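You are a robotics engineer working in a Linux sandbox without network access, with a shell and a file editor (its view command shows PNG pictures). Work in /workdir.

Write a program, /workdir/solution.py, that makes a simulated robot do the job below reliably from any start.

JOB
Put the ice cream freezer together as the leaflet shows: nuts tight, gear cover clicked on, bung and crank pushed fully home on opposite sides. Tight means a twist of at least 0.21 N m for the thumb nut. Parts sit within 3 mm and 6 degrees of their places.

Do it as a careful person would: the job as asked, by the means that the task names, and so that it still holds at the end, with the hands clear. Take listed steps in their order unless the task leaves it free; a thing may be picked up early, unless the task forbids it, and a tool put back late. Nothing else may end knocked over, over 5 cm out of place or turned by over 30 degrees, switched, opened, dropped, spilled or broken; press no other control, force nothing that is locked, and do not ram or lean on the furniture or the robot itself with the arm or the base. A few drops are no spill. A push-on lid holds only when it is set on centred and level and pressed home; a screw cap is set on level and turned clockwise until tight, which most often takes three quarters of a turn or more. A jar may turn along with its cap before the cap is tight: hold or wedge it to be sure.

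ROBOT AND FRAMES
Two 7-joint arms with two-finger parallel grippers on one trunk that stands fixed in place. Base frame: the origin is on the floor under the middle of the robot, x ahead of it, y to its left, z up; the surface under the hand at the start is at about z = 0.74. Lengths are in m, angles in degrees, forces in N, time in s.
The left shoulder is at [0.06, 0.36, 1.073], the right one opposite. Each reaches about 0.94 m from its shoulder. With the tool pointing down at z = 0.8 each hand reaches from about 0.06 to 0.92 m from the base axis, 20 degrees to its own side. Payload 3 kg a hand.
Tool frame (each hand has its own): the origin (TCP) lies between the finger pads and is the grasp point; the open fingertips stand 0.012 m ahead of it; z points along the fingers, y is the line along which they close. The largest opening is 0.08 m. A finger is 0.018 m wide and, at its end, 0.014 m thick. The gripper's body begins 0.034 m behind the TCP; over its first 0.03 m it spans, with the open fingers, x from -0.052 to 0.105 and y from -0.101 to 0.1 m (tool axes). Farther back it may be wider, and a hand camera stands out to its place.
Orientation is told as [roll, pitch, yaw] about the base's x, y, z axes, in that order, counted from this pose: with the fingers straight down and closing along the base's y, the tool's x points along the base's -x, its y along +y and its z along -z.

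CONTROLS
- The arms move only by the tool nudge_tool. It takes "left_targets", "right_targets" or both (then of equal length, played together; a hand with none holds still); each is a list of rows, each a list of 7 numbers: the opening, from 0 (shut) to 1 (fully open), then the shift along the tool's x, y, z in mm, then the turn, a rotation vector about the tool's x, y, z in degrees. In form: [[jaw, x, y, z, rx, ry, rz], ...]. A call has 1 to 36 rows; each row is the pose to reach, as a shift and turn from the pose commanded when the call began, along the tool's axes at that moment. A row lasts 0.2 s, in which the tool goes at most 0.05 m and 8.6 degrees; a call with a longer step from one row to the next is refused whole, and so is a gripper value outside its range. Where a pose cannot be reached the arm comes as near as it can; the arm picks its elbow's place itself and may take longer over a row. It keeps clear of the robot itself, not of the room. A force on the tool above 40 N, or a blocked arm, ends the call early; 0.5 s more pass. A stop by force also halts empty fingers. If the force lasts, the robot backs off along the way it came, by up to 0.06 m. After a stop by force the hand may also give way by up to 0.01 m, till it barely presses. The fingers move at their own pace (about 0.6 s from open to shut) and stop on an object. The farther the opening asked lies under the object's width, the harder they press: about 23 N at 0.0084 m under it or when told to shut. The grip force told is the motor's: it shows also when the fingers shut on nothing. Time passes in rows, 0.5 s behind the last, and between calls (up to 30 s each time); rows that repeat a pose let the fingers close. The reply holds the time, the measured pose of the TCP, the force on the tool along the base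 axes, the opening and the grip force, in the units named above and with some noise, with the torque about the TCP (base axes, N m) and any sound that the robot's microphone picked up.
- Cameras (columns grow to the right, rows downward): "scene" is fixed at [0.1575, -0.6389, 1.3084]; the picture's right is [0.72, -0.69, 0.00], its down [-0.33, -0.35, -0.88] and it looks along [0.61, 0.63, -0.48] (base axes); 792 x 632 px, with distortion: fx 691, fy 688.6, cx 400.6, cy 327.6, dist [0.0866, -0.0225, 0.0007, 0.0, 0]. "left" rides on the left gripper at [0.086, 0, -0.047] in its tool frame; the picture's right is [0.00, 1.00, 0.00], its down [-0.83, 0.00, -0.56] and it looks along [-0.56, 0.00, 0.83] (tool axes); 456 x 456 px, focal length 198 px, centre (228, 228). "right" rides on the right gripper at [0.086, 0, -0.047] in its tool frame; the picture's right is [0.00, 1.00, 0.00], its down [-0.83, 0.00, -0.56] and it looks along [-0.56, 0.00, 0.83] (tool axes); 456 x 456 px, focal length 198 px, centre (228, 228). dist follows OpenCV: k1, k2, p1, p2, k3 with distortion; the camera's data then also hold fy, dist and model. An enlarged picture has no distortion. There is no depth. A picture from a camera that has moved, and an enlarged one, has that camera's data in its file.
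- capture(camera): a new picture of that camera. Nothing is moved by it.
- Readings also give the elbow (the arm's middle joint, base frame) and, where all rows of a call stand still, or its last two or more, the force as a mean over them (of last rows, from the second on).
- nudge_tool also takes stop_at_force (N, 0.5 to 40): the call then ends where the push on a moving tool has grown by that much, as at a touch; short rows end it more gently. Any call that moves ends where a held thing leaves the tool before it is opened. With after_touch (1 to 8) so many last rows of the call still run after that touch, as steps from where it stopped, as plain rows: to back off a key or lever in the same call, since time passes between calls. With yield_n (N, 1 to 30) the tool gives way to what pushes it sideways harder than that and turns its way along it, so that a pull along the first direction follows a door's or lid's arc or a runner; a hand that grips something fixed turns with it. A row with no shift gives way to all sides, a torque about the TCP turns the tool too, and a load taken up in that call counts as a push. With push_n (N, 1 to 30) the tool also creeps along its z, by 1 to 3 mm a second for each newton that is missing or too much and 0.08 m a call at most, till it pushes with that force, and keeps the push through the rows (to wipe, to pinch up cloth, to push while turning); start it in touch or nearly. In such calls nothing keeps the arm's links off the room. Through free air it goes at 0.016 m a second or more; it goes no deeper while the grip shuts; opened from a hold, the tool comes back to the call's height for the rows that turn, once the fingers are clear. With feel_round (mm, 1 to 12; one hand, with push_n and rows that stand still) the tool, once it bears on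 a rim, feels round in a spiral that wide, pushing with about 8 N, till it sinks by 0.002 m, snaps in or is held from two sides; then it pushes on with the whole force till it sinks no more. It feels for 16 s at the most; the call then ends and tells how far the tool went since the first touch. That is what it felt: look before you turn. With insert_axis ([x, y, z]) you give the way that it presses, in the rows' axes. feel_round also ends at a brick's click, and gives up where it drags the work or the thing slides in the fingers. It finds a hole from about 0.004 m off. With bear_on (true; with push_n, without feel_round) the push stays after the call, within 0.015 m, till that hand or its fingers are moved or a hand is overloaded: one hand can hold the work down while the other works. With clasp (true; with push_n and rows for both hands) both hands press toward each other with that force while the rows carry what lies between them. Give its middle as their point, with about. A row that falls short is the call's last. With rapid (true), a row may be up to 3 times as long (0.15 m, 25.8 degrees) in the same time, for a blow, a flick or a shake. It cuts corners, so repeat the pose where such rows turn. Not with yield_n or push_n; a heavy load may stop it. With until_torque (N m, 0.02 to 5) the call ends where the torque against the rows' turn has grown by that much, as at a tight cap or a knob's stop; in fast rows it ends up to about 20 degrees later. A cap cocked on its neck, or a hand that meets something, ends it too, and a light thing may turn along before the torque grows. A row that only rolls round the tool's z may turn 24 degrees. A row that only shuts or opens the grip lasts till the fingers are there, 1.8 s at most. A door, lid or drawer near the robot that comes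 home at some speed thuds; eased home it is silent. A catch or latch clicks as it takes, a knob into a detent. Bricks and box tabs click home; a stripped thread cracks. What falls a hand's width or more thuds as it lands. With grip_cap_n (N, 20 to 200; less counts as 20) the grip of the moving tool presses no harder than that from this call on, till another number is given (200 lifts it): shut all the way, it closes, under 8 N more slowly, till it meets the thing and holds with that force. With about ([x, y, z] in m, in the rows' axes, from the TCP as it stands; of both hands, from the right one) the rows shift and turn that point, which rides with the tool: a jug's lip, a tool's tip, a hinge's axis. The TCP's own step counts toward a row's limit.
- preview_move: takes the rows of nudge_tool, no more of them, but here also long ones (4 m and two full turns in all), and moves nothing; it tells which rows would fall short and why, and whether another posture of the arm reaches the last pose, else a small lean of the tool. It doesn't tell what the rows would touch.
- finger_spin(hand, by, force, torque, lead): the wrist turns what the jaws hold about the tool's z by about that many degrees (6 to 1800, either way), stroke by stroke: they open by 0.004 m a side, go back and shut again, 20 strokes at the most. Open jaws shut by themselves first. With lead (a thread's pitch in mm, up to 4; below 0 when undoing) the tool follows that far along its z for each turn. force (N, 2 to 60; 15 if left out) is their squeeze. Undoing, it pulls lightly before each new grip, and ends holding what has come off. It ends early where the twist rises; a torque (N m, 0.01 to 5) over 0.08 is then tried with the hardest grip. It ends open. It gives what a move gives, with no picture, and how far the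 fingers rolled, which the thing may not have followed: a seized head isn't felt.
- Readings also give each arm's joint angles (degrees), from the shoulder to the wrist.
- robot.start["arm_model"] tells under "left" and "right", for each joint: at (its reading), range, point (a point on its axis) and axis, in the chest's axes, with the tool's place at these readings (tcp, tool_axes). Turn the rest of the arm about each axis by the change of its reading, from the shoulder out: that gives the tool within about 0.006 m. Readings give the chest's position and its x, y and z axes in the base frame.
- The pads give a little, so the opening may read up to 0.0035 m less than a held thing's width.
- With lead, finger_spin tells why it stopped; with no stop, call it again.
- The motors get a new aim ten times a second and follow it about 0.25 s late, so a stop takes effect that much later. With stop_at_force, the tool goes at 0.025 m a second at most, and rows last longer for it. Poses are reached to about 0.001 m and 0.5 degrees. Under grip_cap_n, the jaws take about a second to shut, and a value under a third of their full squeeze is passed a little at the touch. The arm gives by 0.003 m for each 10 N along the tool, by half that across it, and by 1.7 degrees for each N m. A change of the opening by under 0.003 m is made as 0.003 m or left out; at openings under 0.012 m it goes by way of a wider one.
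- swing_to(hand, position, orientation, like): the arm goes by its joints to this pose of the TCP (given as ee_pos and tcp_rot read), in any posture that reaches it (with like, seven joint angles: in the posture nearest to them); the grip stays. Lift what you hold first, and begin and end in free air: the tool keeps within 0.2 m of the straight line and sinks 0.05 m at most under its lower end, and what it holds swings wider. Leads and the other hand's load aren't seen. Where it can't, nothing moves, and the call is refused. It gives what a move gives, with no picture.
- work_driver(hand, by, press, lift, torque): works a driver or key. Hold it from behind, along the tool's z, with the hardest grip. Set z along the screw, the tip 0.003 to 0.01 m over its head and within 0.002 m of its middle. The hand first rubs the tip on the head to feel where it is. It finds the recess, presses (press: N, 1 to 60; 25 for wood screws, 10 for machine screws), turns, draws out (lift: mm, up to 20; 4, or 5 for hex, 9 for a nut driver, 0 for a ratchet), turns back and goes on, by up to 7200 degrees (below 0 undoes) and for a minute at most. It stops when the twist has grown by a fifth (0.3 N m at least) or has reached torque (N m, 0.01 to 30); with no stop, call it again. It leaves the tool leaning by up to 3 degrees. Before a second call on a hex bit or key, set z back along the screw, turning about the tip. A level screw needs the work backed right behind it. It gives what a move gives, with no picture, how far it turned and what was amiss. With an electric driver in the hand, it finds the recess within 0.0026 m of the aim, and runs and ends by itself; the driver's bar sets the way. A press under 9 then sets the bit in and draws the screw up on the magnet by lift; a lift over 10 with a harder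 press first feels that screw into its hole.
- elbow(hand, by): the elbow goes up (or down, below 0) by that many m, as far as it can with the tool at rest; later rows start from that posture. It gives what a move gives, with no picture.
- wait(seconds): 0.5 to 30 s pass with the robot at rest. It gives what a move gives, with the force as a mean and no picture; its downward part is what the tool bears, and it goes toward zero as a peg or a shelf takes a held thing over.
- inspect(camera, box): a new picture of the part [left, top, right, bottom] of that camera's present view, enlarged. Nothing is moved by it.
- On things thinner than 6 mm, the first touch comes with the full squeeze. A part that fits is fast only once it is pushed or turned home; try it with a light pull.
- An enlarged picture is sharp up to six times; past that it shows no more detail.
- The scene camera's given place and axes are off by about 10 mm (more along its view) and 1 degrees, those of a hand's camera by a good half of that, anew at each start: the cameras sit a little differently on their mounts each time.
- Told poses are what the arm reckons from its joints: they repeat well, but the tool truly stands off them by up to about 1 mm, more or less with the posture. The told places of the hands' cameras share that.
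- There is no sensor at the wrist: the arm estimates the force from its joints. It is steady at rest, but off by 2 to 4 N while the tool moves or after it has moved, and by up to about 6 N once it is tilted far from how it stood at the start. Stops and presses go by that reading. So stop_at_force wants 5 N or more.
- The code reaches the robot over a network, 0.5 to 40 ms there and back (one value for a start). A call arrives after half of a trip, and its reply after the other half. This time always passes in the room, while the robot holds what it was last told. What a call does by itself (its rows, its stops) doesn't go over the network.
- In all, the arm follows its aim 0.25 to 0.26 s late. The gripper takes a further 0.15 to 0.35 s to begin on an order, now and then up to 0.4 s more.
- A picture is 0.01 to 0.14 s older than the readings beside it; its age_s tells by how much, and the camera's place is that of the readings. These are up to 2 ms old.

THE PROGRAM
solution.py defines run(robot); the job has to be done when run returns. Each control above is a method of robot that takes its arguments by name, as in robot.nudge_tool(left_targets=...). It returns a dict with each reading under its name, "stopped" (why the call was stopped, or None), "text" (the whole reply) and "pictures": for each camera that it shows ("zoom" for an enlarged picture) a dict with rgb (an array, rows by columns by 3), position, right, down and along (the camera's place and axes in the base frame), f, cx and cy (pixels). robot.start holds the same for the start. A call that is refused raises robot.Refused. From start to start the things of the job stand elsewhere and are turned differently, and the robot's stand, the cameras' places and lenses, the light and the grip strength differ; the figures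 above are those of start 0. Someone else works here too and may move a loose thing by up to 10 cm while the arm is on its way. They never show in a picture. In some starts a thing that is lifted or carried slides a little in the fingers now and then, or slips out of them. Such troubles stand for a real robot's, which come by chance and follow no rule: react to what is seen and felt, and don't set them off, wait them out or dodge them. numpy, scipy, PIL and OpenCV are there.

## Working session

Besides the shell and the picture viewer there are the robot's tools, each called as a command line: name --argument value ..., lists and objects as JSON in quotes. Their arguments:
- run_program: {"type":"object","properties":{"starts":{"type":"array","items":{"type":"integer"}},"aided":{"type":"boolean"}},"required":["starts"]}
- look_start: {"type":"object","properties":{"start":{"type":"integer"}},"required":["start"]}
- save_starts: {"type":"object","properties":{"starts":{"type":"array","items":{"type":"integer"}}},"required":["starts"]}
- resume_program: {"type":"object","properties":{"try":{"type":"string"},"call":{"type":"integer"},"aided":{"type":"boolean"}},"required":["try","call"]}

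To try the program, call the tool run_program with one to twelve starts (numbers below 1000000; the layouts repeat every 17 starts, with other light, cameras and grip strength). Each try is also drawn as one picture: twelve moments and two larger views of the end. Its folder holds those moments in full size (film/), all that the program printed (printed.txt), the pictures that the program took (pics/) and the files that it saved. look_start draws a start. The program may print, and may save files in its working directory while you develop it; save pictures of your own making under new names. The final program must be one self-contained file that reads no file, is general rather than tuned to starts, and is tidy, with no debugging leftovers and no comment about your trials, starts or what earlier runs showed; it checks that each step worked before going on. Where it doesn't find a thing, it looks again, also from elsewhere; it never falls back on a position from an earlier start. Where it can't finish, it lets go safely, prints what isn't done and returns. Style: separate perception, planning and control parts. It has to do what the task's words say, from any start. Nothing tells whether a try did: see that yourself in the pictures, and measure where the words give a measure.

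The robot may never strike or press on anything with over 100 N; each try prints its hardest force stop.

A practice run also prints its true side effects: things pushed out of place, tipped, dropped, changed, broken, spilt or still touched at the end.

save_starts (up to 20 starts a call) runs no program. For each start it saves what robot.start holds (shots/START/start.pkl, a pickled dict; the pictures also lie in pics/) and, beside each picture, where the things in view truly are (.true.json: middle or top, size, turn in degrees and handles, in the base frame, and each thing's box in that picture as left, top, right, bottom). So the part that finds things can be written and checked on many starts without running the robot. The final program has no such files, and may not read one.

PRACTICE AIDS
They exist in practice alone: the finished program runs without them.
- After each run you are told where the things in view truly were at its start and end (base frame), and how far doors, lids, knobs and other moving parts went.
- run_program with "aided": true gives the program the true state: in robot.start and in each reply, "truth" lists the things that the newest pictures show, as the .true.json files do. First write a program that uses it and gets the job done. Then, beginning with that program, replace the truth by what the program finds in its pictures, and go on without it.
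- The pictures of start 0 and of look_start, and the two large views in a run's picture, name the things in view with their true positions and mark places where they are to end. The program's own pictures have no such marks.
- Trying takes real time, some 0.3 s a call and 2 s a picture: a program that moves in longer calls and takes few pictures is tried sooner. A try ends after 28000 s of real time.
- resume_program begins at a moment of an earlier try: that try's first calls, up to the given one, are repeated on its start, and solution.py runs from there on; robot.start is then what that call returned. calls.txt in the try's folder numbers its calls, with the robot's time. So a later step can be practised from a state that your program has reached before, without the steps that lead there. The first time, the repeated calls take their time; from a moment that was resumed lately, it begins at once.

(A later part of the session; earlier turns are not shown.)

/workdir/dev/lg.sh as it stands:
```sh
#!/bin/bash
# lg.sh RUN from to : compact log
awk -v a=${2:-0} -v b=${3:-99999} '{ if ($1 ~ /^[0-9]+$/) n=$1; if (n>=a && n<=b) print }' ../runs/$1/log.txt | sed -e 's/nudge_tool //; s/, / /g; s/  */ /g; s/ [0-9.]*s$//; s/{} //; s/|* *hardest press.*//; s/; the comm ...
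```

```bash
cd /workdir/dev; mkdir -p old/v47; cp p[1-7]_*.py old/v47/; grep -n '^## \[1[4-9]' ../runs/047_start97/log.txt | cut -c1-200 | head -30; ./lg.sh 047_start97 150 168 260
```

```text
164:## [151] grip can left [780.5 321.8 874. ] rot [-180.   -0. -165.]
178:## [164] TROUBLE the load slipped out of the left hand ['insert', 'carry', 'travel', 'follow', 'play']
179:## [164] checkpoint recover_164
181:## [165] TROUBLE the can is not where it should be ['_run_module_as_main', '_run_code', 'recover', 'lose']
184:## [167] checkpoint can_167
189:## [173] find can 2 None 
190:## [173] suspects can [[876.0, 226.0], [932.0, 62.0]] near [789. 276.]
196:## [179] identify can [876. 226.] None 
203:## [186] identify can [932.  62.] None 
205:## [188] find can 3 None 
206:## [188] suspects can [[880.0, 222.0]] near [789. 276.]
210:## [192] find can 4 None 
211:## [192] suspects can [[884.0, 230.0], [932.0, 70.0]] near [789. 276.]
213:## [194] find can 5 None 
214:## [194] suspects can [[888.0, 226.0], [932.0, 86.0]] near [789. 276.]
216:## [196] find can 6 None 
217:## [196] suspects can [[928.0, 94.0], [884.0, 222.0]] near [789. 276.]
150 right 5 [0.6 -0.1 0.0 -85.0 0.0 0.0 0.0] -> [0.5978 -0.0212 1.0191] [0.0 -0.1 45.1] F [-1.1 -0.3 -0.3] J [38 18 -6] gap 0.048 0 t 312.9
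# agree tub [0.72 0.8 ] [669.3 52.9 740. ] rot [ -0. -0. -134.4] v32
## [151] grip can left [780.5 321.8 874. ] rot [-180. -0. -165.]
152 right 18 [0.6 464.5 -212.0 -101.7 -0.9 5.0 20.1] -> [0.4204 -0.5004 1.1196] [0.3 5.0 24.9] F [-0.9 0.7 1.7] J [14 -33 -29] gap 0.048 0 t 318.4
153 left 10 [0.2 -263.9 -6.3 87.8 1.8 -3.1 -25.2] -> [0.6486 0.3863 1.0094] [0.0 1.8 0.4] F [0.8 -1.1 0.3] J [-34 14 33] gap 0.02 0 t 321.1
154 left 6 [0.2 -133.4 -65.4 61.2 0.2 -1.8 -14.6] {'stop_at_force': 15} -> [0.7796 0.3219 0.9447] [0.0 0.2 15.1] F [-0.2 0.7 0.4] J [-17 41 27] gap 0.02 0 t 328.0
# agree can [0.97 0.97] [791.6 278. 740. ] rot [-0. 0. -0.] v33
156 left 2 [0.2 -0.3 -0.3 35.7 -0.0 -0.2 0.1] -> [0.78 0.321 0.9094] [-0.3 -0.2 15.2] F [1.0 0.0 0.0] J [-16 43 26] gap 0.02 0 t 329.0
157 left 2 [0.2 0.0 0.8 27.4 -0.3 0.2 0.2] {'stop_at_force': 10} -> [0.7803 0.3221 0.8808] [0.0 0.2 14.6] F [0.5 0.0 0.9] J [-16 46 25] gap 0.02 0 t 330.6
158 left 1 [0.2 0.5 -0.3 6.8 0.0 -0.2 -0.4] {'stop_at_force': 10} -> [0.7801 0.3214 0.8745] [0.4 -0.1 15.2] F [0.8 0.0 1.5] J [-15 46 24] gap 0.02 0 t 331.4
159 left 2 [0.0 0.0 0.0 0.0 0.0 0.0 0.0] -> [0.7802 0.3211 0.8746] [0.2 -0.1 15.1] F [0.9 0.1 1.7] J [-16 46 24] gap 0.0033 27 t 332.8
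160 left 3 [0.0 -0.0 0.0 -10.0 0.0 0.0 0.0] -> [0.7796 0.3219 0.8847] [0.4 -0.1 15.2] F [0.7 0.1 -4.1] J [-16 45 24] gap 0.0033 27 t 333.9
161 left 3 [0.0 -0.0 0.1 -20.0 0.0 0.0 0.0] -> [0.7797 0.3212 0.9046] [0.0 -0.3 15.1] F [0.5 -0.3 -3.9] J [-17 44 27] gap 0.0033 26 t 335.0
# agree can [0.96 0.93] left [ 0.6 -43.7 134.6] rot [-179.9 -0. -164.6] v34
163 elbow left 0 {'hand': 'left' 'by': 0.2} -> [0.7796 0.3215 0.9048] [0.0 -0.3 15.0] F [0.1 -1.0 -1.9] J [-11 42 18] gap 0.0033 27 t 336.1 left hand out of reach approached as far as the arm can: row 1
164 left 17 [0.0 175.4 -187.0 -154.7 0.1 0.3 -1.0] -> [0.7778 0.3178 1.0634] [0.0 -0.2 15.1] F [1.8 0.1 -1.1] J [-10 33 19] gap 0.0 21 t 338.2 stopped in row 7 (left hand): the held thing left the tool heard: thud
## [164] TROUBLE the load slipped out of the left hand ['insert' 'carry' 'travel' 'follow' 'play']
## [164] checkpoint recover_164
165 wait right 0 {'seconds': 1} -> [0.4208 -0.5005 1.1202] [0.2 5.0 24.9] F [-1.8 0.7 0.9] J [14 -32 -29] gap 0.048 0 t 339.7
## [165] TROUBLE the can is not where it should be ['_run_module_as_main' '_run_code' 'recover' 'lose']
166 left 2 [0.2 0.0 0.0 0.0 0.0 0.0 0.0] -> [0.7777 0.3179 1.0636] [0.0 -0.2 15.1] F [0.4 1.1 0.0] J [-10 33 19] gap 0.0121 0 t 341.0
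167 right 2 [0.8 0.0 0.0 0.0 0.0 0.0 0.0] -> [0.4209 -0.5005 1.1202] [0.2 5.0 24.9] F [-1.9 0.7 0.9] J [14 -32 -29] gap 0.0601 0 t 342.3
## [167] checkpoint can_167
168 elbow left 0 {'hand': 'left' 'by': 0.2} -> [0.7777 0.3179 1.0636] [0.0 -0.2 15.1] F [0.4 1.2 0.1] J [-10 33 19] gap 0.0121 0 t 343.2 left hand out of reach approached as far as the arm can: row 1
```

View /workdir/runs/047_start97/film.png

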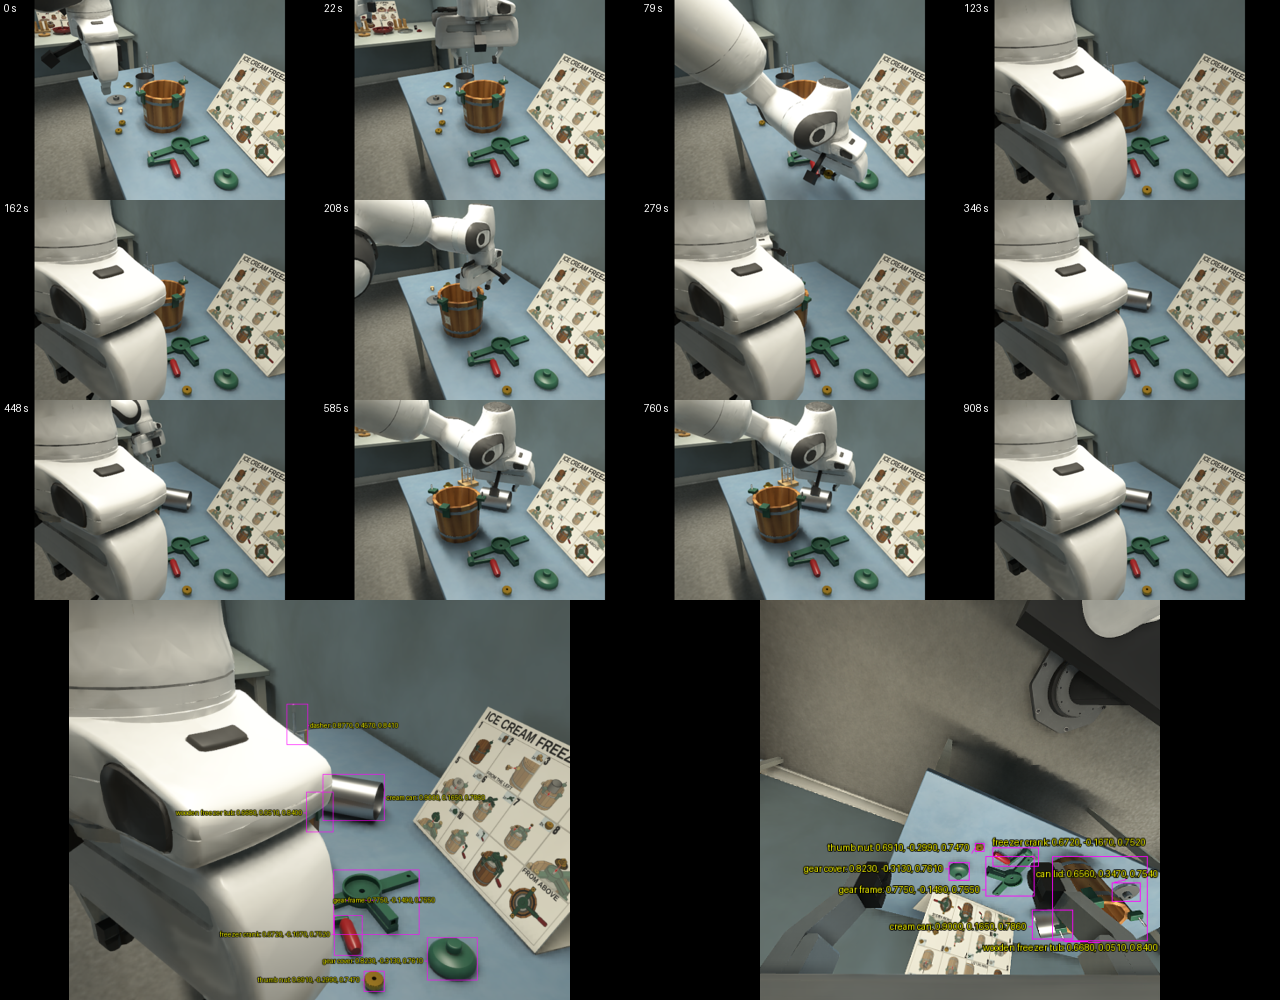

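```bash
cd /workdir/runs; for d in 04[2457]_start*; do grep -A3 'TROUBLE the load slipped' $d/log.txt | grep -o 'TROUBLE the [a-z ]* is not where' | sed "s/TROUBLE the //; s/ is not where//" | tr '\n' ',' | sed "s/^/$d: /; s/$/\n/"; done | grep -v ': $' | tr '\n' ' '; echo; cd ../dev; grep '^##' ../runs/047_start96/log.txt | cut -c1-190 | sed -n 8,75p
```

```text
042_start61: second nut, 042_start68: first nut,cover,cover, 044_start75: second nut, 044_start76: first nut, 044_start77: can, 045_start81: second nut, 045_start86: first nut, 045_start88: dasher, 045_start90: can, 047_start104: first nut, 047_start93: first nut, 047_start95: bung,gear, 047_start97: can, 
## [20] find bung 6 [560.2 252.8 740. ] rot [ -0.    0.  -92.2] [0.66 0.84]
## [20] find first nut 6 [681.1 243.4 740. ] rot [ 0.  0. -0.] [0.88 0.92]
## [20] find second nut 6 [577.1 104.8 740. ] rot [ 0. -0.  0.] [0.9  0.83]
## [20] checkpoint bung_20
## [20] grip first nut left [576.4 104.9 755. ] rot [-180.    0.  165.]
## [32] set_down first nut [630. 240. 740.] rot [0. 0. 0.]
## [38] grip tub left [686.9 136.2 890. ] rot [180.    0.   51.1]
## [58] grip bung left [559.6 265.9 756.5] rot [180.  -34.  -92.8]
## [81] FEEL bung [-15.8   1.6  -0.1] rot [0.6 0.6 0.5]
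## [83] release bung [-7.8  0.5 -0.3] rot [0.2 0.5 0.4]
## [101] TROUBLE the bung is not where it should be ['_run_module_as_main', '_run_code', 'fit', 'verify', 'lose']
## [101] checkpoint recover_101
## [106] checkpoint bung_106
## [114] suspects bung [[624.0, 178.0], [948.0, 42.0]] near [654. 158.]
## [119] identify bung [624. 178.] [629.4 168.3 740. ] rot [  0.    0.  -50.9] 
## [119] grip tub left [624.6  85.4 890.8] rot [-179.9   -0.    73.1]
## [130] grip bung left [621.1 178.4 756.5] rot [-180.   -40.   -50.9]
## [141] set_down bung [573.1 242.5 740. ] rot [ 0.   0.  39.1]
## [149] grip second nut left [680.5 243.7 755. ] rot [ 180.   -0. -135.]
## [160] set_down second nut [690. 460. 740.] rot [  0.   0. -30.]
## [167] grip tub left [670.7  70.1 890. ] rot [180.    0.   73.3]
## [185] TROUBLE the tub is not where it should be ['_run_code', 'fit', 'brace', 'see_tub', 'lose']
## [185] checkpoint recover_185
## [189] checkpoint bung_189
## [194] find tub 2 [696.1  70.9 740. ] rot [  0.  -0. -62.] [0.78 0.8 ]
## [202] grip bung left [563.3 234.2 756.5] rot [-180.   -40.    42.6]
## [231] FEEL bung [-15.5   0.8   0.3] rot [-0.   0.5  0.9]
## [233] release bung [-10.6   0.6   0.5] rot [0.2 0.2 0.4]
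## [243] TROUBLE the bung could not be pressed home ['_run_module_as_main', '_run_code', 'fit', 'secure', 'press_home']
## [243] checkpoint recover_243
## [248] checkpoint bung_248
## [271] TROUBLE the bung is not where it should be ['_run_module_as_main', '_run_code', 'fit', 'verify', 'lose']
## [271] checkpoint recover_271
## [276] checkpoint bung_276
## [286] suspects bung [[948.0, 42.0], [612.0, 210.0]] near [660. 149.]
## [286] TROUBLE no hand has room there ['find_lost', 'search', 'examine', 'vantage', 'reach']
## [292] identify bung [612. 210.] [613.9 219.5 740. ] rot [  0.    0.  109.7] 
## [292] grip first nut left [630.2 239.4 755. ] rot [180.  -0.  45.]
## [303] set_down first nut [690. 520. 740.] rot [ 0.  0. 60.]
## [310] grip bung left [616.9 211.1 755. ] rot [180.    0.  109.7]
## [320] set_down bung [589.3 236.1 740. ] rot [   0.     0.  -100.3]
## [334] grip bung left [592.6 248.2 756.5] rot [-180.  -34. -100.]
## [360] TROUBLE the bung keeps sliding in the fingers ['_run_module_as_main', '_run_code', 'fit', 'insert', 'line_up']
## [360] checkpoint recover_360
## [364] set_down bung [590.3 236.  740. ] rot [  0.   -0.  -99.5]
## [370] checkpoint bung_370
## [377] grip bung left [590.6 247.1 756.5] rot [-180.   -34.   -93.7]
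## [398] release bung [-2.9  2.4 -0.7] rot [ 0.1  0.5 -0.3]
## [416] DONE bung [-109.9   -0.3   95. ] rot [0.1 0.5 0.9] short -0.1 clicks 0
## [416] checkpoint can_416
## [416] grip tub right [719.5 -51.  889.3] rot [-180.     0.2    3. ]
## [420] TROUBLE the tub is not where it should be ['plan', 'bring_tub', 'slide_tub', 'grip', 'lose']
## [420] checkpoint recover_420
## [424] checkpoint can_424
## [430] find tub 2 [715.9  32.7 740. ] rot [ -0.  -0. -64.] [0.81 0.8 ]
## [430] grip tub left [721.1 -51.1 890. ] rot [-180.    -0.  -176.5]
## [442] grip can left [764.1 348.7 874. ] rot [-180.   -0. -165.]
## [460] release can [-0.5  0.   0.1] rot [ -0.   -0.1 134.9]
## [466] DONE can [ 0.3 -0.  14. ] rot [ -0.   -0.1 134.9] short 0.0 clicks 0
## [466] checkpoint dasher_466
## [466] grip dasher left [791.1 454.3 927. ] rot [-180.     0.   155.2]
## [482] release dasher [-0.1 -0.5 -0.7] rot [   0.2   -0.2 -179.9]
## [488] DONE dasher [-0.4 -0.2 16.9] rot [   0.2   -0.2 -179.9] short -1.1 clicks 0
## [488] checkpoint lid_488
## [488] grip lid left [630.8 355.2 771. ] rot [-180.    0.   60.]
## [506] release lid [-0.6 -0.1  4.6] rot [ -0.1   0.4 -45.1]
## [519] DONE lid [  1.3   0.3 145.6] rot [ -0.1   0.4 134.5] short -0.4 clicks 0
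## [519] checkpoint frame_519
```

```bash
cd /workdir/dev; grep -n 'TROUBLE' -B6 ../runs/047_start101/log.txt | cut -c1-250 | sed -n 8,30p; echo; grep '^#' ../runs/047_start104/log.txt | awk '/checkpoint frame/{f=1} f' | cut -c1-190 | head -50
```

```text
--
618-552 nudge_tool right 2 [0.0, 0.0, 0.0, 0.0, 0.0, 0.0, 0.0] {} -> [0.5478, -0.066, 0.9372] [0.0, -7.6, 44.9] F [-1.7, 0.6, 0.7] J [35, 11, -4] gap 0.0 26 t 1018.3    5.4s
619-553 nudge_tool right 2 [0.0, -8.7, -0.8, -9.6, 0.0, 0.0, 0.0] {} -> [0.5535, -0.0618, 0.948] [0.0, -7.6, 44.9] F [-1.7, -1.1, -1.0] J [35, 11, -4] gap 0.0 26 t 1019.2    4.0s
620-554 nudge_tool right 36 [0.0, -52.6, 0.3, 7.2, 0.0, 0.0, 0.0] {'stop_at_force': 32.0} -> [0.5903, -0.0242, 0.9481] [0.0, -7.6, 44.9] F [-1.5, -1.4, -1.1] J [38, 19, -6] gap 0.0 26 t 1027.0    29.3s
621-555 nudge_tool right 9 [0.0, -13.6, -0.3, 2.2, 0.0, 0.0, 0.0] {'stop_at_force': 32.0} -> [0.5972, -0.0201, 0.946] [0.3, -6.9, 44.8] F [-18.7, -17.0, 3.6] J [38, 20, -6] gap 0.0 26 t 1029.3   ('OTHER', [0.7107, 0.093, 0.9373], [9.9, 8.3, -2.1]) 9.
622-556 nudge_tool right 3 [0.0, 19.9, -0.1, -2.4, 0.0, 0.0, 0.0] {} -> [0.5872, -0.0286, 0.9471] [0.1, -7.9, 44.9] F [-1.5, -0.1, -0.1] J [38, 18, -6] gap 0.0 26 t 1030.5   ('OTHER', [0.7106, 0.0922, 0.9375], [7.7, 7.2, -0.3]) 4.5s
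623-557 nudge_tool right 2 [0.5, 0.0, 0.0, 0.0, 0.0, 0.0, 0.0] {} -> [0.5867, -0.0281, 0.947] [0.1, -7.8, 44.8] F [-1.5, -0.6, 0.0] J [38, 18, -6] gap 0.04 0 t 1031.8   ('OTHER', [0.7106, 0.0922, 0.9374], [7.5, 7.3, -0.5]) 4.5s
624:## [557] TROUBLE the crank could not be pressed home ['_run_module_as_main', '_run_code', 'fit', 'secure', 'press_home']
--
649-580 nudge_tool left 4 [0.4, 13.4, -0.1, -68.7, 0.0, 0.0, 0.0] {} -> [0.7207, 0.1079, 1.0052] [-0.1, 11.0, 47.3] F [0.1, 1.4, -0.8] J [34, 37, -22] gap 0.0298 0 t 1085.1    0.7s
650-581 elbow left 0  {'hand': 'left', 'by': 0.2} -> [0.7207, 0.1077, 1.0051] [-0.1, 11.0, 47.2] F [0.1, 1.4, -0.6] J [34, 37, -22] gap 0.0298 0 t 1086.2  left hand out of reach, approached as far as the arm can: row 1  0.6s
651-582 nudge_tool left 18 [0.4, -60.1, 487.0, -129.6, -10.1, -5.1, 71.5] {} -> [0.4195, 0.4996, 1.1207] [-0.2, 5.1, -25.2] F [-0.5, 1.0, 0.7] J [22, -35, -35] gap 0.0298 0 t 1090.4    2.1s
652-583 nudge_tool right 4 [0.8, -22.6, -0.0, -93.2, -0.0, 8.1, 1.1] {} -> [0.5987, -0.0222, 1.0458] [-0.1, 0.0, 45.2] F [-1.3, -0.3, -1.4] J [28, 16, 5] gap 0.06 0 t 1091.8    0.7s
653-#  agree tub [0.85 0.76]   [685.1  67.9 740.5] rot [  -0.    -0.2 -132.8] v169
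654-#  agree crank [0.44 0.51] NO tub [104.8  -1.2 197. ] rot [ 0.1 -0.6 -0.5] v171
655:## [585] TROUBLE the crank is not where it should be ['_run_module_as_main', '_run_code', 'fit', 'verify', 'lose']

## [254] checkpoint frame_254
## [254] grip frame right [ 758.6 -159.1  760. ] rot [180.    0.  -91.4]
#  agree frame [0.16 0.13] NO  [ 753.3 -110.3  740. ] rot [ -0.    0.  -82.6] v70
## [258] TROUBLE the frame is not where it should be ['fit', 'insert', 'pick_up', 'grip', 'lose']
## [258] checkpoint recover_258
## [262] checkpoint frame_262
## [266] suspects frame [[836.0, -54.0], [956.0, 34.0]] near [ 760. -112.]
#  agree frame [0.82 0.89]   [828.2 -49.1 740. ] rot [  0.    0.  -90.1] v71
## [270] identify frame [836. -54.] [828.2 -49.1 740. ] rot [  0.    0.  -90.1] 
## [270] TROUBLE the frame is not where it should be ['_run_module_as_main', '_run_code', 'fit', 'plan', 'lose']
## [270] TROUBLE no grasp serves for the frame ['_run_module_as_main', '_run_code', 'fit', 'plan']
## [270] checkpoint recover_270
## [273] checkpoint frame_273
## [277] suspects frame [[840.0, -50.0], [960.0, 38.0]] near [828. -49.]
#  agree frame [0.88 0.88]   [828.3 -49.  740. ] rot [  0.    0.  -90.1] v73
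## [282] identify frame [840. -50.] [828.3 -49.  740. ] rot [  0.    0.  -90.1] 
## [282] TROUBLE the frame is not where it should be ['_run_module_as_main', '_run_code', 'fit', 'plan', 'lose']
## [282] TROUBLE no grasp serves for the frame ['_run_module_as_main', '_run_code', 'fit', 'plan']
## [282] checkpoint recover_282
## [284] checkpoint frame_284
## [288] suspects frame [[840.0, -50.0], [960.0, 38.0]] near [828. -49.]
#  agree frame [0.66 0.86]   [828.1 -49.  740. ] rot [  0.    0.  -90.2] v75
## [292] identify frame [840. -50.] [828.1 -49.  740. ] rot [  0.    0.  -90.2] 
## [292] grip frame right [ 827.8 -125.   760. ] rot [-180.    15.   -90.2]
#  agree frame [0.9  0.94]   [828.4 -48.6 740. ] rot [  0.   -0.  -90.3] v77
#  agree frame [0.87 0.92]  right [-67.3   0.4  38.8] rot [-179.9   16.1   -0.2] v78
#  agree frame [0.92 0.94]  right [-67.1  -0.   38.2] rot [179.9  16.2  -0.1] v79
#  agree tub [0.8  0.76]   [670.4  51.7 740.7] rot [  -0.    -0.1 -134.6] v81
#  agree frame [0.91 0.95]  right [-67.4   0.1  38.8] rot [180.   16.2  -0.1] v83
#  agree tub [0.8  0.76]   [670.5  51.6 740.1] rot [   0.1   -0.1 -134.6] v85
## [314] release frame [-0.3  0.4  0.8] rot [ 0.1  0.2 -0.1]
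#  agree tub [0.74 0.77]   [670.5  52.  739.8] rot [  -0.1   -0.  -134.7] v87
#  agree frame [0.87 0.96]  tub [ -0.5   0.1 177.7] rot [0.1 0.2 0.1] v89
## [320] DONE frame [ -0.5   0.1 177.7] rot [0.1 0.2 0.1] short -0.3 clicks 0
## [320] checkpoint firstnut_320
## [320] grip first nut right [ 669.6 -158.1  755. ] rot [180.   -0.  -44.6]
#  agree first nut [0.96 0.96]   [ 669.4 -158.1  740. ] rot [-0.   0.  60.4] v91
#  agree first nut [0.96 0.95]  right [ 0.5  0.4 14. ] rot [ 179.6   -0.1 -104.8] v92
#  agree first nut [0.97 0.96]  right [ 1.1  0.7 14.1] rot [ 179.4   -0.1 -104.7] v93
#  agree tub [0.78 0.78]   [671.2  51.6 740.4] rot [  -0.     0.1 -134.5] v95
#  agree first stud [0.96 0.  ]  tub [ -0.  104.3   0.1] rot [-0.  0. -0.] v97
#  agree first nut [0.98 0.96]  right [ 1.   0.6 14. ] rot [ 179.6   -0.1 -104.8] v99
#  agree tub [0.8  0.79]   [671.6  51.9 740.6] rot [   0.2    0.1 -134.5] v101
#  agree first stud [0.95 0.  ]  tub [ -0.2 104.4   0.2] rot [-0.  0. -0.] v103
## [340] release first nut [ 0.4 -0.1  5.5] rot [  -0.4    0.  -164.9]
#  agree first nut [0.93 0.94]  tub [ -0.4 104.  192.9] rot [  -0.4    0.  -164.9] v105
#  agree first nut [0.93 0.94]  tub [ -0.3 103.7 192.9] rot [  -0.4    0.  -164.9] v106
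## [365] holds_fast False
## [384] holds_fast False
## [408] holds_fast True
```

```bash
cd /workdir/dev; ./lg.sh 047_start96 68 101 230 | grep -v elbow; echo; ./lg.sh 047_start96 218 243 230 | grep -v elbow
```

```text
69 left 5 [0.0 81.3 -60.8 -24.4 16.8 0.0 -25.6] -> [0.6193 0.2113 0.8522] [0.5 33.9 118.1] F [1.2 0.1 -1.6] J [9 23 5] gap 0.0194 38 t 153.9
70 left 1 [0.0 0.3 1.3 0.9 -0.0 -0.4 -0.0] {'stop_at_force': 10} -> [0.618 0.2098 0.8519] [0.8 33.5 118.1] F [1.3 0.0 -0.9] J [9 22 5] gap 0.0194 38 t 154.7
# agree bung [0.97 0.96] left [ 1.5 -0.9 20.9] rot [-178.5 -34.5 -1. ] v13
# agree tub [0.56 0.91] [696.6 73.3 739.3] rot [ 0.1 0.3 -61. ] v15
73 left 1 [0.0 -0.2 -2.1 0.2 0.3 0.5 -0.3] {'stop_at_force': 10} -> [0.6199 0.2111 0.8519] [0.5 34.0 118.5] F [1.9 0.1 -0.9] J [9 23 5] gap 0.0194 37 t 155.6
74 left 3 [0.0 9.9 0.0 7.2 -0.2 -0.0 -0.0] {'stop_at_force': 10} -> [0.6253 0.2001 0.8513] [0.5 33.9 118.5] F [1.9 1.1 -1.0] J [10 24 6] gap 0.0194 38 t 156.8
# agree bung [0.93 0.97] left [-2.7 -1. 21.9] rot [-178.2 -40.7 -1.4] v17
# agree tub [0.63 0.93] [696.2 74.3 739.8] rot [ -0.2 0.5 -60.7] v19
77 left 4 [0.0 1.9 0.0 -2.4 -0.4 6.1 -0.4] {'stop_at_force': 10} -> [0.6257 0.1999 0.8544] [1.5 40.0 119.3] F [2.1 0.2 0.2] J [6 24 8] gap 0.0194 38 t 158.3
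# agree bung [0.93 0.97] left [-1. -0.8 21.4] rot [-178.3 -38.8 -1. ] v21
# agree tub [0.85 0.94] [695.2 75.1 740.8] rot [ -0.1 -0.2 -60.9] v23
80 left 1 [0.0 -3.4 0.3 -0.7 0.2 -1.2 0.1] {'stop_at_force': 10} -> [0.6238 0.2022 0.8522] [1.6 38.9 119.3] F [1.1 -0.2 0.5] J [6 24 8] gap 0.0194 38 t 159.3
81 left 18 [0.0 20.5 -0.6 15.7 0.3 -0.1 0.1] {'stop_at_force': 15.0} -> [0.6287 0.1967 0.8527] [0.8 38.4 119.3] F [1.0 0.4 -0.8] J [7 24 8] gap 0.0194 38 t 162.1 stopped in row 11 (left hand): FORCE
## [81] FEEL bung [-15.8 1.6 -0.1] rot [0.6 0.6 0.5]
82 left 19 [0.0 1.7 -0.0 1.4 0.0 0.0 0.0] -> [0.628 0.1959 0.8527] [1.2 38.8 119.2] F [-1.1 4.2 0.2] J [7 24 8] gap 0.0194 37 t 166.4
83 left 13 [0.0 14.3 0.2 11.4 -0.1 -0.0 0.0] {'stop_at_force': 15.0} -> [0.6317 0.1893 0.8525] [1.3 38.5 119.6] F [1.6 0.1 -1.2] J [8 25 8] gap 0.0194 38 t 169.3 stopped in row 12 (left hand): FORCE
## [83] release bung [-7.8 0.5 -0.3] rot [0.2 0.5 0.4]
84 left 2 [0.4 0.0 0.0 0.0 0.0 0.0 0.0] -> [0.6304 0.1892 0.8525] [1.3 38.5 119.1] F [1.5 0.2 -1.1] J [8 25 8] gap 0.0344 0 t 170.4
85 left 2 [0.4 -11.8 0.2 -9.3 0.0 0.0 0.0] -> [0.6234 0.2026 0.8521] [1.3 38.5 119.1] F [2.0 0.2 0.6] J [6 24 8] gap 0.0344 0 t 171.3
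86 left 2 [0.4 -19.6 0.4 -15.5 0.0 0.0 0.0] -> [0.6115 0.224 0.8531] [1.2 38.5 119.0] F [1.9 0.9 -0.8] J [5 22 7] gap 0.0344 0 t 172.2
87 left 1 [0.2 3.5 -1.3 12.9 1.3 -0.5 -0.1] {'stop_at_force': 15} -> [0.6175 0.2153 0.8444] [0.3 38.1 119.3] F [1.9 -0.2 0.0] J [6 24 8] gap 0.0144 0 t 173.3
88 left 2 [0.0 0.0 0.0 0.0 0.0 0.0 0.0] -> [0.6175 0.2152 0.8444] [-0.3 37.9 119.0] F [2.6 -0.5 -0.3] J [6 24 8] gap 0.0 26 t 174.5
89 left 1 [0.0 5.8 -0.1 -1.5 0.0 0.0 0.0] -> [0.6197 0.2119 0.8496] [-0.3 37.9 119.0] F [1.9 0.0 -1.1] J [6 23 8] gap 0.0 26 t 175.2
90 left 36 [0.0 42.3 0.2 33.2 0.0 0.0 0.0] {'stop_at_force': 32.0} -> [0.6433 0.1717 0.8502] [-0.2 37.6 119.1] F [-6.9 12.2 2.8] J [9 27 8] gap 0.0 26 t 182.9 ('OTHER' [0.7498 -0.0212 0.8944] [3.0 -8.8 0.8])
91 left 8 [0.0 14.7 1.3 12.4 0.0 0.3 0.1] {'stop_at_force': 32.0} -> [0.6443 0.1702 0.85] [0.1 38.0 119.3] F [2.1 1.1 -0.7] J [9 27 8] gap 0.0101 0 t 183.8 stopped in row 2 (left hand): the force on the tool passed its limit at 40
92 left 3 [0.0 -15.8 -0.0 -12.3 0.0 0.0 0.0] -> [0.6346 0.1873 0.8498] [0.1 38.1 119.3] F [1.9 0.1 -0.3] J [8 25 8] gap 0.0 0 t 184.9 stops so far: 1 the hardest at 40 N
93 left 2 [0.5 0.0 0.0 0.0 0.0 0.0 0.0] -> [0.6346 0.1874 0.8498] [0.1 38.1 119.3] F [2.0 0.2 -0.5] J [8 25 8] gap 0.04 0 t 186.3 stops so far: 1 the hardest at 40 N
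94 right 1 [0.8 8.0 -0.0 -0.0 0.0 0.0 0.0] -> [0.7549 -0.0295 0.8946] [0.5 -0.2 119.0] F [-1.7 -0.4 -0.2] J [23 53 4] gap 0.0599 0 t 187.0 stops so far: 1 the hardest at 40 N
95 right 4 [0.8 -0.2 0.6 -70.0 0.0 0.0 0.0] -> [0.7546 -0.0301 0.9648] [0.5 -0.1 119.0] F [-1.9 -1.0 -1.2] J [23 49 4] gap 0.0599 0 t 188.3 stops so far: 1 the hardest at 40 N
96 right 21 [0.8 248.5 521.8 -151.1 -3.6 3.5 94.0] -> [0.4183 -0.499 1.1202] [0.0 5.0 25.0] F [-1.7 0.1 0.6] J [-1 -30 -16] gap 0.0599 0 t 193.3 stops so far: 1 the hardest at 40 N
97 left 26 [0.8 83.4 -3.4 -87.1 -75.5 -4.9 143.0] -> [0.6442 0.179 0.9697] [0.0 17.5 -42.4] F [1.0 0.2 0.9] J [10 26 11] gap 0.0599 0 t 199.6 stops so far: 1 the hardest at 40 N
98 left 18 [0.8 -9.7 -0.9 -3.1 -21.0 -8.1 136.3] -> [0.6509 0.172 0.9697] [0.1 -0.1 -179.6] F [0.2 -0.4 0.5] J [-11 21 31] gap 0.0599 0 t 203.7 stops so far: 1 the hardest at 40 N
99 left 2 [0.8 0.3 0.5 20.5 0.1 0.1 0.4] {'stop_at_force': 15} -> [0.6504 0.1707 0.9497] [-0.3 0.2 180.0] F [-1.1 -0.5 0.7] J [-11 23 31] gap 0.0599 0 t 205.1 stops so far: 1 the hardest at 40 N
# agree tub [0.89 0.94] [705.4 60.7 741. ] rot [ -0.1 -0.1 -61.9] v25
# agree bung [0.28 0.01] NO tub [-109.5 -0.2 95. ] rot [0.2 0.5 1.3] v27
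## [101] TROUBLE the bung is not where it should be ['_run_module_as_main' '_run_code' 'fit' 'verify' 'lose']
## [101] checkpoint recover_101

220 left 3 [0.0 0.7 -1.3 -3.4 -0.4 4.4 1.3] {'stop_at_force': 10} -> [0.6226 0.2135 0.8544] [-1.4 46.1 116.1] F [1.9 0.6 -0.8] J [6 23 5] gap 0.0193 38 t 467.7 stops so far: 1 the hardest at 40 N
# agree bung [0.91 0.96] left [-4.2 -0.2 24.8] rot [179.4 -46. -0.2] v57
# agree tub [0.54 0.93] [696.4 68.8 738.7] rot [ 0.2 -0.5 -63.4] v59
223 left 1 [0.0 -0.3 -0.2 2.3 -0.2 0.2 0.1] {'stop_at_force': 10} -> [0.6227 0.2118 0.8525] [-1.4 46.1 116.1] F [2.0 1.2 -0.4] J [6 23 5] gap 0.0193 38 t 468.6 stops so far: 1 the hardest at 40 N
224 left 2 [0.0 8.4 -0.8 8.5 -0.2 0.2 0.1] {'stop_at_force': 10} -> [0.63 0.2011 0.8534] [-1.5 46.0 115.6] F [1.3 1.3 -0.7] J [6 24 5] gap 0.0193 38 t 469.6 stops so far: 1 the hardest at 40 N
# agree bung [0.91 0.96] left [-1.7 -0.4 24.6] rot [179.3 -41.7 0.1] v61
# agree tub [0.49 0.93] NO [694.9 70.3 740.6] rot [ -0. -0.2 -63.3] v63
227 left 3 [0.0 0.7 0.6 -0.8 -0.0 -4.5 -0.5] {'stop_at_force': 10} -> [0.6292 0.2014 0.8536] [-1.0 42.1 116.5] F [1.5 1.5 0.2] J [8 24 5] gap 0.0193 38 t 471.0 stops so far: 1 the hardest at 40 N
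# agree bung [0.88 0.95] left [ 0.4 -0.6 24.3] rot [179.5 -39.7 -0. ] v65
# agree tub [0.4 0.92] NO [696.5 69.6 739. ] rot [ -0.2 0.4 -62.6] v67
230 left 2 [0.0 -0.2 0.2 -0.1 -0.3 -2.6 -0.0] {'stop_at_force': 10} -> [0.6285 0.2012 0.854] [-0.1 39.3 116.6] F [0.8 -0.1 0.1] J [10 24 4] gap 0.0193 38 t 472.1 stops so far: 1 the hardest at 40 N
231 left 18 [0.0 19.7 -0.5 16.8 0.5 0.2 0.0] {'stop_at_force': 15.0} -> [0.633 0.195 0.8539] [-0.6 39.2 117.1] F [2.1 -0.7 -0.6] J [10 24 4] gap 0.0193 38 t 475.0 stopped in row 12 (left hand): FORCE stops so far: 1 the hardest at
## [231] FEEL bung [-15.5 0.8 0.3] rot [-0. 0.5 0.9]
232 left 19 [0.0 1.7 0.0 1.4 0.0 0.0 0.0] -> [0.6328 0.1949 0.8548] [-0.6 39.2 116.7] F [0.2 2.0 1.6] J [10 24 4] gap 0.0193 38 t 479.4 stops so far: 1 the hardest at 40 N
233 left 13 [0.0 13.4 0.7 12.6 -0.0 0.3 0.1] {'stop_at_force': 15.0} -> [0.635 0.1907 0.854] [-0.9 39.5 116.4] F [2.5 0.4 -0.2] J [10 25 5] gap 0.0193 39 t 481.6 stopped in row 8 (left hand): FORCE stops so far: 1 the hardest at 4
## [233] release bung [-10.6 0.6 0.5] rot [0.2 0.2 0.4]
234 left 2 [0.4 0.0 0.0 0.0 0.0 0.0 0.0] -> [0.6343 0.1907 0.8536] [-0.9 39.5 116.4] F [2.3 0.2 -0.1] J [10 25 5] gap 0.0342 0 t 482.9 stops so far: 1 the hardest at 40 N
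235 left 2 [0.4 -11.6 -0.1 -9.5 0.0 0.0 0.0] -> [0.6272 0.2039 0.8531] [-0.9 39.5 116.5] F [2.5 -0.4 0.0] J [9 24 4] gap 0.0342 0 t 483.9 stops so far: 1 the hardest at 40 N
236 left 2 [0.4 -19.3 -0.2 -15.9 0.0 0.0 0.0] -> [0.6161 0.226 0.854] [-1.0 39.5 116.4] F [2.1 -1.2 0.0] J [8 22 4] gap 0.0342 0 t 484.8 stops so far: 1 the hardest at 40 N
237 left 2 [0.2 5.3 -1.6 15.3 -0.9 -1.5 -0.2] {'stop_at_force': 15} -> [0.6239 0.215 0.8452] [0.1 38.1 116.5] F [1.9 0.4 -1.1] J [9 24 4] gap 0.0142 0 t 486.0 stops so far: 1 the hardest at 40 N
238 left 2 [0.0 0.0 0.0 0.0 0.0 0.0 0.0] -> [0.6239 0.215 0.8448] [0.1 38.1 116.5] F [2.0 0.3 -1.2] J [9 24 4] gap 0.0 28 t 487.3 stops so far: 1 the hardest at 40 N
239 left 1 [0.0 6.1 0.1 -1.2 0.0 0.0 0.0] -> [0.6258 0.2107 0.8495] [0.1 38.1 116.5] F [1.8 1.2 -2.0] J [9 24 4] gap 0.0 28 t 488.0 stops so far: 1 the hardest at 40 N
240 left 36 [0.0 42.1 -0.2 33.0 0.0 0.0 0.0] {'stop_at_force': 32.0} -> [0.6478 0.1716 0.8498] [0.2 37.8 116.6] F [-7.1 14.6 2.2] J [12 27 4] gap 0.0 28 t 495.8 stops so far: 1 the hardest at 40 N ('OTHER' [0.7461 -0.0263 0.8978] 
241 left 8 [0.0 16.0 2.0 12.9 0.0 0.3 0.1] {'stop_at_force': 32.0} -> [0.654 0.1603 0.8503] [0.2 37.7 116.9] F [-17.0 30.5 2.5] J [13 28 5] gap 0.0 28 t 498.1 stops so far: 1 the hardest at 40 N ('OTHER' [0.7515 -0.0379 0.8975] [1
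242 left 3 [0.0 -15.8 -0.1 -12.2 0.0 0.0 0.0] -> [0.6476 0.1669 0.8498] [0.3 38.2 116.9] F [-3.7 10.0 0.5] J [12 28 5] gap 0.0 28 t 499.2 stops so far: 1 the hardest at 40 N ('OTHER' [0.7473 -0.0295 0.8984] [5.6 -14.8 -1.6])
243 left 2 [0.5 0.0 0.0 0.0 0.0 0.0 0.0] -> [0.6486 0.1622 0.8494] [0.4 38.6 116.7] F [1.4 1.2 -0.7] J [12 28 5] gap 0.04 0 t 500.6 stops so far: 1 the hardest at 40 N
## [243] TROUBLE the bung could not be pressed home ['_run_module_as_main' '_run_code' 'fit' 'secure' 'press_home']
## [243] checkpoint recover_243
```

```bash
cd /workdir/dev; cat p5_control.py; cat off.py; cat vm.py
```

```text
# ----------------------------------------------------------------------------
# Control: moves the hands and takes pictures
# ----------------------------------------------------------------------------

class Trouble(Exception):
    """Something went otherwise than planned."""


class NoRoom(Trouble):
    """No hand gets where it is wanted."""


class Rig:
    """The robot with its newest readings."""

    def __init__(self, robot):
        self.robot, self.reading = robot, robot.start
        self.hands = {side: Hand(self, side) for side in SIDES}
        self.clicks = 0

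    def act(self, control, **arguments):
        """Runs a control; tells why it stopped early, if it did."""
        try:
            self.reading = getattr(self.robot, control)(**arguments)
        except self.robot.Refused as refusal:
            raise Trouble(f"{control} was refused: {refusal}") from None
        self.clicks += sum("click" in line or "snap" in line for line in self.reading["text"].splitlines() if line.startswith("heard"))
        return self.reading["stopped"]

    def stance(self, side):
        return Stance(side, {key: hand.pose for key, hand in self.hands.items()},
                      {key: hand.gap for key, hand in self.hands.items()})

    def picture(self, side, box=None):
        if box is None:
            return self.robot.capture(camera=side)["pictures"][side]
        return self.robot.inspect(camera=side, box=[int(round(edge)) for edge in box])["pictures"]["zoom"]


class Hand:
    """One arm with its gripper."""

    def __init__(self, rig, side):
        self.rig, self.side = rig, side
        self.opening, self.held_width = FULL_GAP, 0.0

    def read(self, name):
        return self.rig.reading[f"{self.side}_{name}"]

    @property
    def pose(self):
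        return tool_pose(self.read("ee_pos"), *self.read("tcp_rot")[::-1])

    @property
    def gap(self):
        return self.read("finger_gap")

    @property
    def slipped(self):
        """Whether the jaws have shut where they held something."""
        return self.gap < self.held_width / 2

    @property
    def wound(self):
        """How far the wrist is turned about the tool's z from the middle of its range."""
        return (self.read("joint angles")[6] - ROLL_MIDDLE) * (1 if self.side == "right" else -1)

    def play(self, rows, **options):
        """Plays rows of shift (mm) and turn; tells whether a stop that was asked for ended them."""
        targets = [[self.opening / FULL_GAP, *map(float, row)] for row in rows]
        stopped = self.rig.act("nudge_tool", **{f"{self.side}_targets": targets}, **options)
        if self.slipped:
            raise Trouble(f"the load slipped out of the {self.side} hand")
        if stopped and "stop_at_force" not in options and "torque" not in stopped:
            raise Trouble(f"the {self.side} hand was stopped: {stopped}")
        return bool(stopped)

    def follow(self, poses, **options):
        while poses:
            steps = [inverse(self.pose) @ tool for tool in poses[:36]]
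            steps = list(itertools.takewhile(lambda step: np.linalg.norm(rotation_of(step)) < 165, steps))
            if self.play([np.r_[step[:3, 3] / MM, rotation_of(step)] for step in steps], **options):
                return True
            distance, angle = apart(self.pose, poses[len(steps) - 1])
            if distance > 0.015 or angle > 5:
                raise Trouble(f"the {self.side} arm fell short")
            poses = poses[len(steps):]
        return False

    def move(self, goal, step=0.02, angle=6.0, **options):
        return self.follow(sweep(self.pose, goal, step, angle), **options)

    def shift_by(self, offset, step=0.02, **options):
        return self.move(moved(self.pose, offset), step, **options)

    def raise_elbow(self):
        """Brings the elbow back up, since it wanders aside over many moves till the shoulder runs out of range."""
        if abs(self.read("joint angles")[2]) > 18:
            self.rig.act("elbow", hand=self.side, by=0.2)

    def set_jaws(self, opening):
        if (opening := min(opening, FULL_GAP)) != self.opening:
            self.opening, self.held_width = opening, 0.0
            self.play(np.zeros((2, 6)))

    def take_hold(self, width):
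        """Shuts the jaws; tells whether they met something about that wide."""
        self.set_jaws(0.0)
        if max(width - 4.5 * MM, MM) < self.gap < width + 2.5 * MM:
            self.held_width = self.gap
        return self.held_width > 0

    def roll(self, degrees, opening, step=24.0, lead=0.0, **options):
        """Sets the jaws and turns the hand about its axis, going ahead by the lead for each turn."""
        self.opening, count = opening, max(int(np.ceil(abs(degrees) / step)), 1)
        angles = np.r_[0, 0, np.arange(1, count + 1) / count * degrees]
        return self.play([(0, 0, lead / MM * angle / 360, 0, 0, angle) for angle in angles], **options)

    def stir(self, way, radius):
        """Pushes lightly along the way and circles once, so that the load drops into its hole."""
        across = radius * unit(np.cross(way, X + 2 * Y + 3 * Z))
        circle = [apply(turn(way, angle), across) for angle in range(0, 400, 24)]
        self.follow([moved(self.pose, 2.2 * MM * way + offset) for offset in [0, *circle, 0]])

    def press(self, point, way, force):
        """Presses on the point with the fingertips, along the way; tells whether the force was reached."""
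        corners = np.array([(9, 0, 12), (-9, 0, 12)]) * MM @ self.pose[:3, :3].T
        touching = pose(point - max(corners, key=lambda corner: corner @ way), self.pose[:3, :3])
        self.move(moved(touching, -6 * MM * way), step=0.008)
        stopped = self.move(moved(touching, 0.06 * way), step=1.5 * MM, stop_at_force=force)
        self.shift_by(-0.02 * way, step=0.008)
        return stopped
exec(open('load.py').read())
import pickle,time
np.set_printoptions(suppress=True,linewidth=200)
def fmt(T): return '%s rot %s'%(np.round(T[:3,3]/MM,1),np.round(Rotation.from_matrix(T[:3,:3]).as_euler('xyz',degrees=True),1))
class R:
    Refused=Exception
def job_from(path):
    st=pickle.load(open(path,'rb')); r=R(); r.start=dict(st['reading'])
    job=(globals().get('Assembly') or Worker)(r); sc=job.scene
    for n,(l,c) in st['things'].items(): sc[n].local=l; sc[n].carrier=job.hands.get(c) or sc.things.get(c)
    sc.mounts=st['mounts']; sc.table_colours=st['tc']
    for s,h in job.hands.items(): h.opening=st['op'][s]
    sc['frame'].landmark='frame' not in st.get('to_do',['frame']); job.to_do=list(st.get('to_do',[]))
    return job
import sys,glob
from mont import mont
from PIL import Image
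d='../runs/'+sys.argv[1]; fs=sorted(glob.glob(d+'/v*.jpg'))
if len(sys.argv)>2:
    idx=[int(x) for x in sys.argv[2].split(',')] if ',' in sys.argv[2] else range(*map(int,sys.argv[2].split(':')))
    fs=[d+'/v%03d.jpg'%i for i in idx if d+'/v%03d.jpg'%i in fs]
c=int(sys.argv[3]) if len(sys.argv)>3 else 4
mont([Image.open(f) for f in fs],'/tmp/a.png',min(c,len(fs)),int(sys.argv[4]) if len(sys.argv)>4 else 400); print(len(fs))
```

```bash
cd /workdir/runs; for d in 04[2457]_start*; do grep -E '^## .*(release bung|FEEL bung|DONE bung|TROUBLE the bung)' $d/log.txt | sed -E 's/^## \[[0-9]+\] //; s/ rot.*//; s/TROUBLE the bung ([a-z]+ [a-z]+ [a-z]+).*/!\1/; s/DONE bung.*/DONE/; s/ bung//; s/ +/ /g' | tr '\n' ' ' | sed "s/^/${d#*start}: /; s/$/\n/"; done | cut -c1-220; cd ../dev; grep -n '"bung"' -A8 p2_parts.py | head -40; grep -n 'def bung_shape' -A10 p2_parts.py; grep -n 'SPOUT' p2_parts.py
```

```text
57: release [-3.8 1.2 -0.1] DONE 
58: release [-4.1 1. -2.5] DONE 
59: release [-2.1 2.3 -0.5] DONE 
60: release [-0.4 0.5 -0.7] DONE 
61: release [-5. 1.7 -0.1] DONE 
62: FEEL [-15.7 1. 0.3] release [-2. 1.6 -2.6] DONE 
63: !is not where !was not found !was not found !was not found !was not found !was not found !was not found 
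64: release [-2.6 1.8 -0.1] DONE 
65: release [-3.9 1.8 -0.3] DONE 
66: release [-2.1 2.4 -0. ] DONE 
67: release [-2.6 1.8 -1.7] DONE 
68: release [-4.3 0.8 -0.4] DONE 
69: release [-1.5 0.8 -1.7] DONE 
70: release [-0.7 1.4 -0.5] DONE 
71: release [-1.1 1.9 -0.2] DONE 
72: release [-4.5 0.5 -1.6] DONE 
73: release [-5.2 1.1 -0.4] DONE 
74: release [-3.4 1.8 -1.6] DONE 
75: release [-1.4 1.8 -1.2] DONE 
76: release [-2.1 1.5 -0.2] DONE 
77: release [-2.4 1.9 -0.8] DONE 
78: release [-3.3 1.1 -0.8] DONE 
79: release [-3.2 1.5 -0.8] DONE 
80: release [-5.9 1.2 -0. ] DONE 
81: release [-3.2 0.6 -2.4] DONE 
82: release [-1.2 1.3 0.4] DONE 
83: release [-2.2 2.3 -0.3] DONE 
84: release [-5. 2.7 -0.1] DONE 
85: !is not where release [-2.1 1.3 0.1] DONE 
86: release [-3. 1. -0.4] DONE 
87: release [-4. 2. -0.3] DONE 
88: release [-4. 0.7 -0.3] DONE 
89: release [-4.1 2.4 -1.1] DONE 
90: release [-3.7 0.7 -1.1] DONE 
91: release [-4. 1.9 -0.1] DONE 
92: release [-3. 1.9 -0.8] DONE 
100: release [-3.6 0.9 -0.5] DONE 
101: release [-3.6 1.6 -0.2] DONE 
102: release [-3. 1.5 -0.5] DONE 
103: release [-3.4 2.3 -0.9] DONE 
104: release [-3. 1.2 -1.8] DONE 
93: !is not where !is not where release [-1.8 1.8 0.2] DONE 
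94: release [-2.5 1.5 -0.2] DONE 
95: !is not where !is not where !is not where release [-3.3 1.1 -0.1] DONE 
96: FEEL [-15.8 1.6 -0.1] release [-7.8 0.5 -0.3] !is not where FEEL [-15.5 0.8 0.3] release [-10.6 0.6 0.5] !could not be !is not where !keeps sliding in release [-2.9 2.4 -0.7] DONE 
97: release [-5. 1.3 -0. ] DONE 
98: release [-3.5 1.6 -0.3] DONE 
99: release [-3.9 1.8 -0.6] DONE 
55:def bung_shape():
56-    s = Shape()
57-    peg = shift(z=10 * MM) @ ALONG_X
58-    s.box((-18, -10, 0), (0, 10, 20), "wood")
59-    s.lathe([(6, 0), (6, 16), (4.3, 18.8), (0, 18.8)], "wood", peg)
60-    s.outline((6, 0), (6, 16), 8, peg)
61-    s.ring(4.3, 18.8, 14, peg)
62-    for j in (9.4, -9.4):
63-        for k in (9.4, -9.4):
64-            s.line((-18, j, 10 + k), (0, j, 10 + k), 5)
65-        for x in (-17.6, -0.6):
8:SPOUT_END, SPOUT_HEIGHT = 110.0, 105.0
27:    spout = shift(z=SPOUT_HEIGHT * MM) @ turn(Y, -90)
28:    s.lathe([(10.9, 85), (10.9, SPOUT_END), (6, SPOUT_END), (6, 85)], "brass", spout)
29:    s.outline((10.9, 90), (10.9, SPOUT_END), 8, spout)
30:    s.ring(10.9, SPOUT_END, 24, spout)
31:    s.ring(7.7, SPOUT_END, 16, spout)
```

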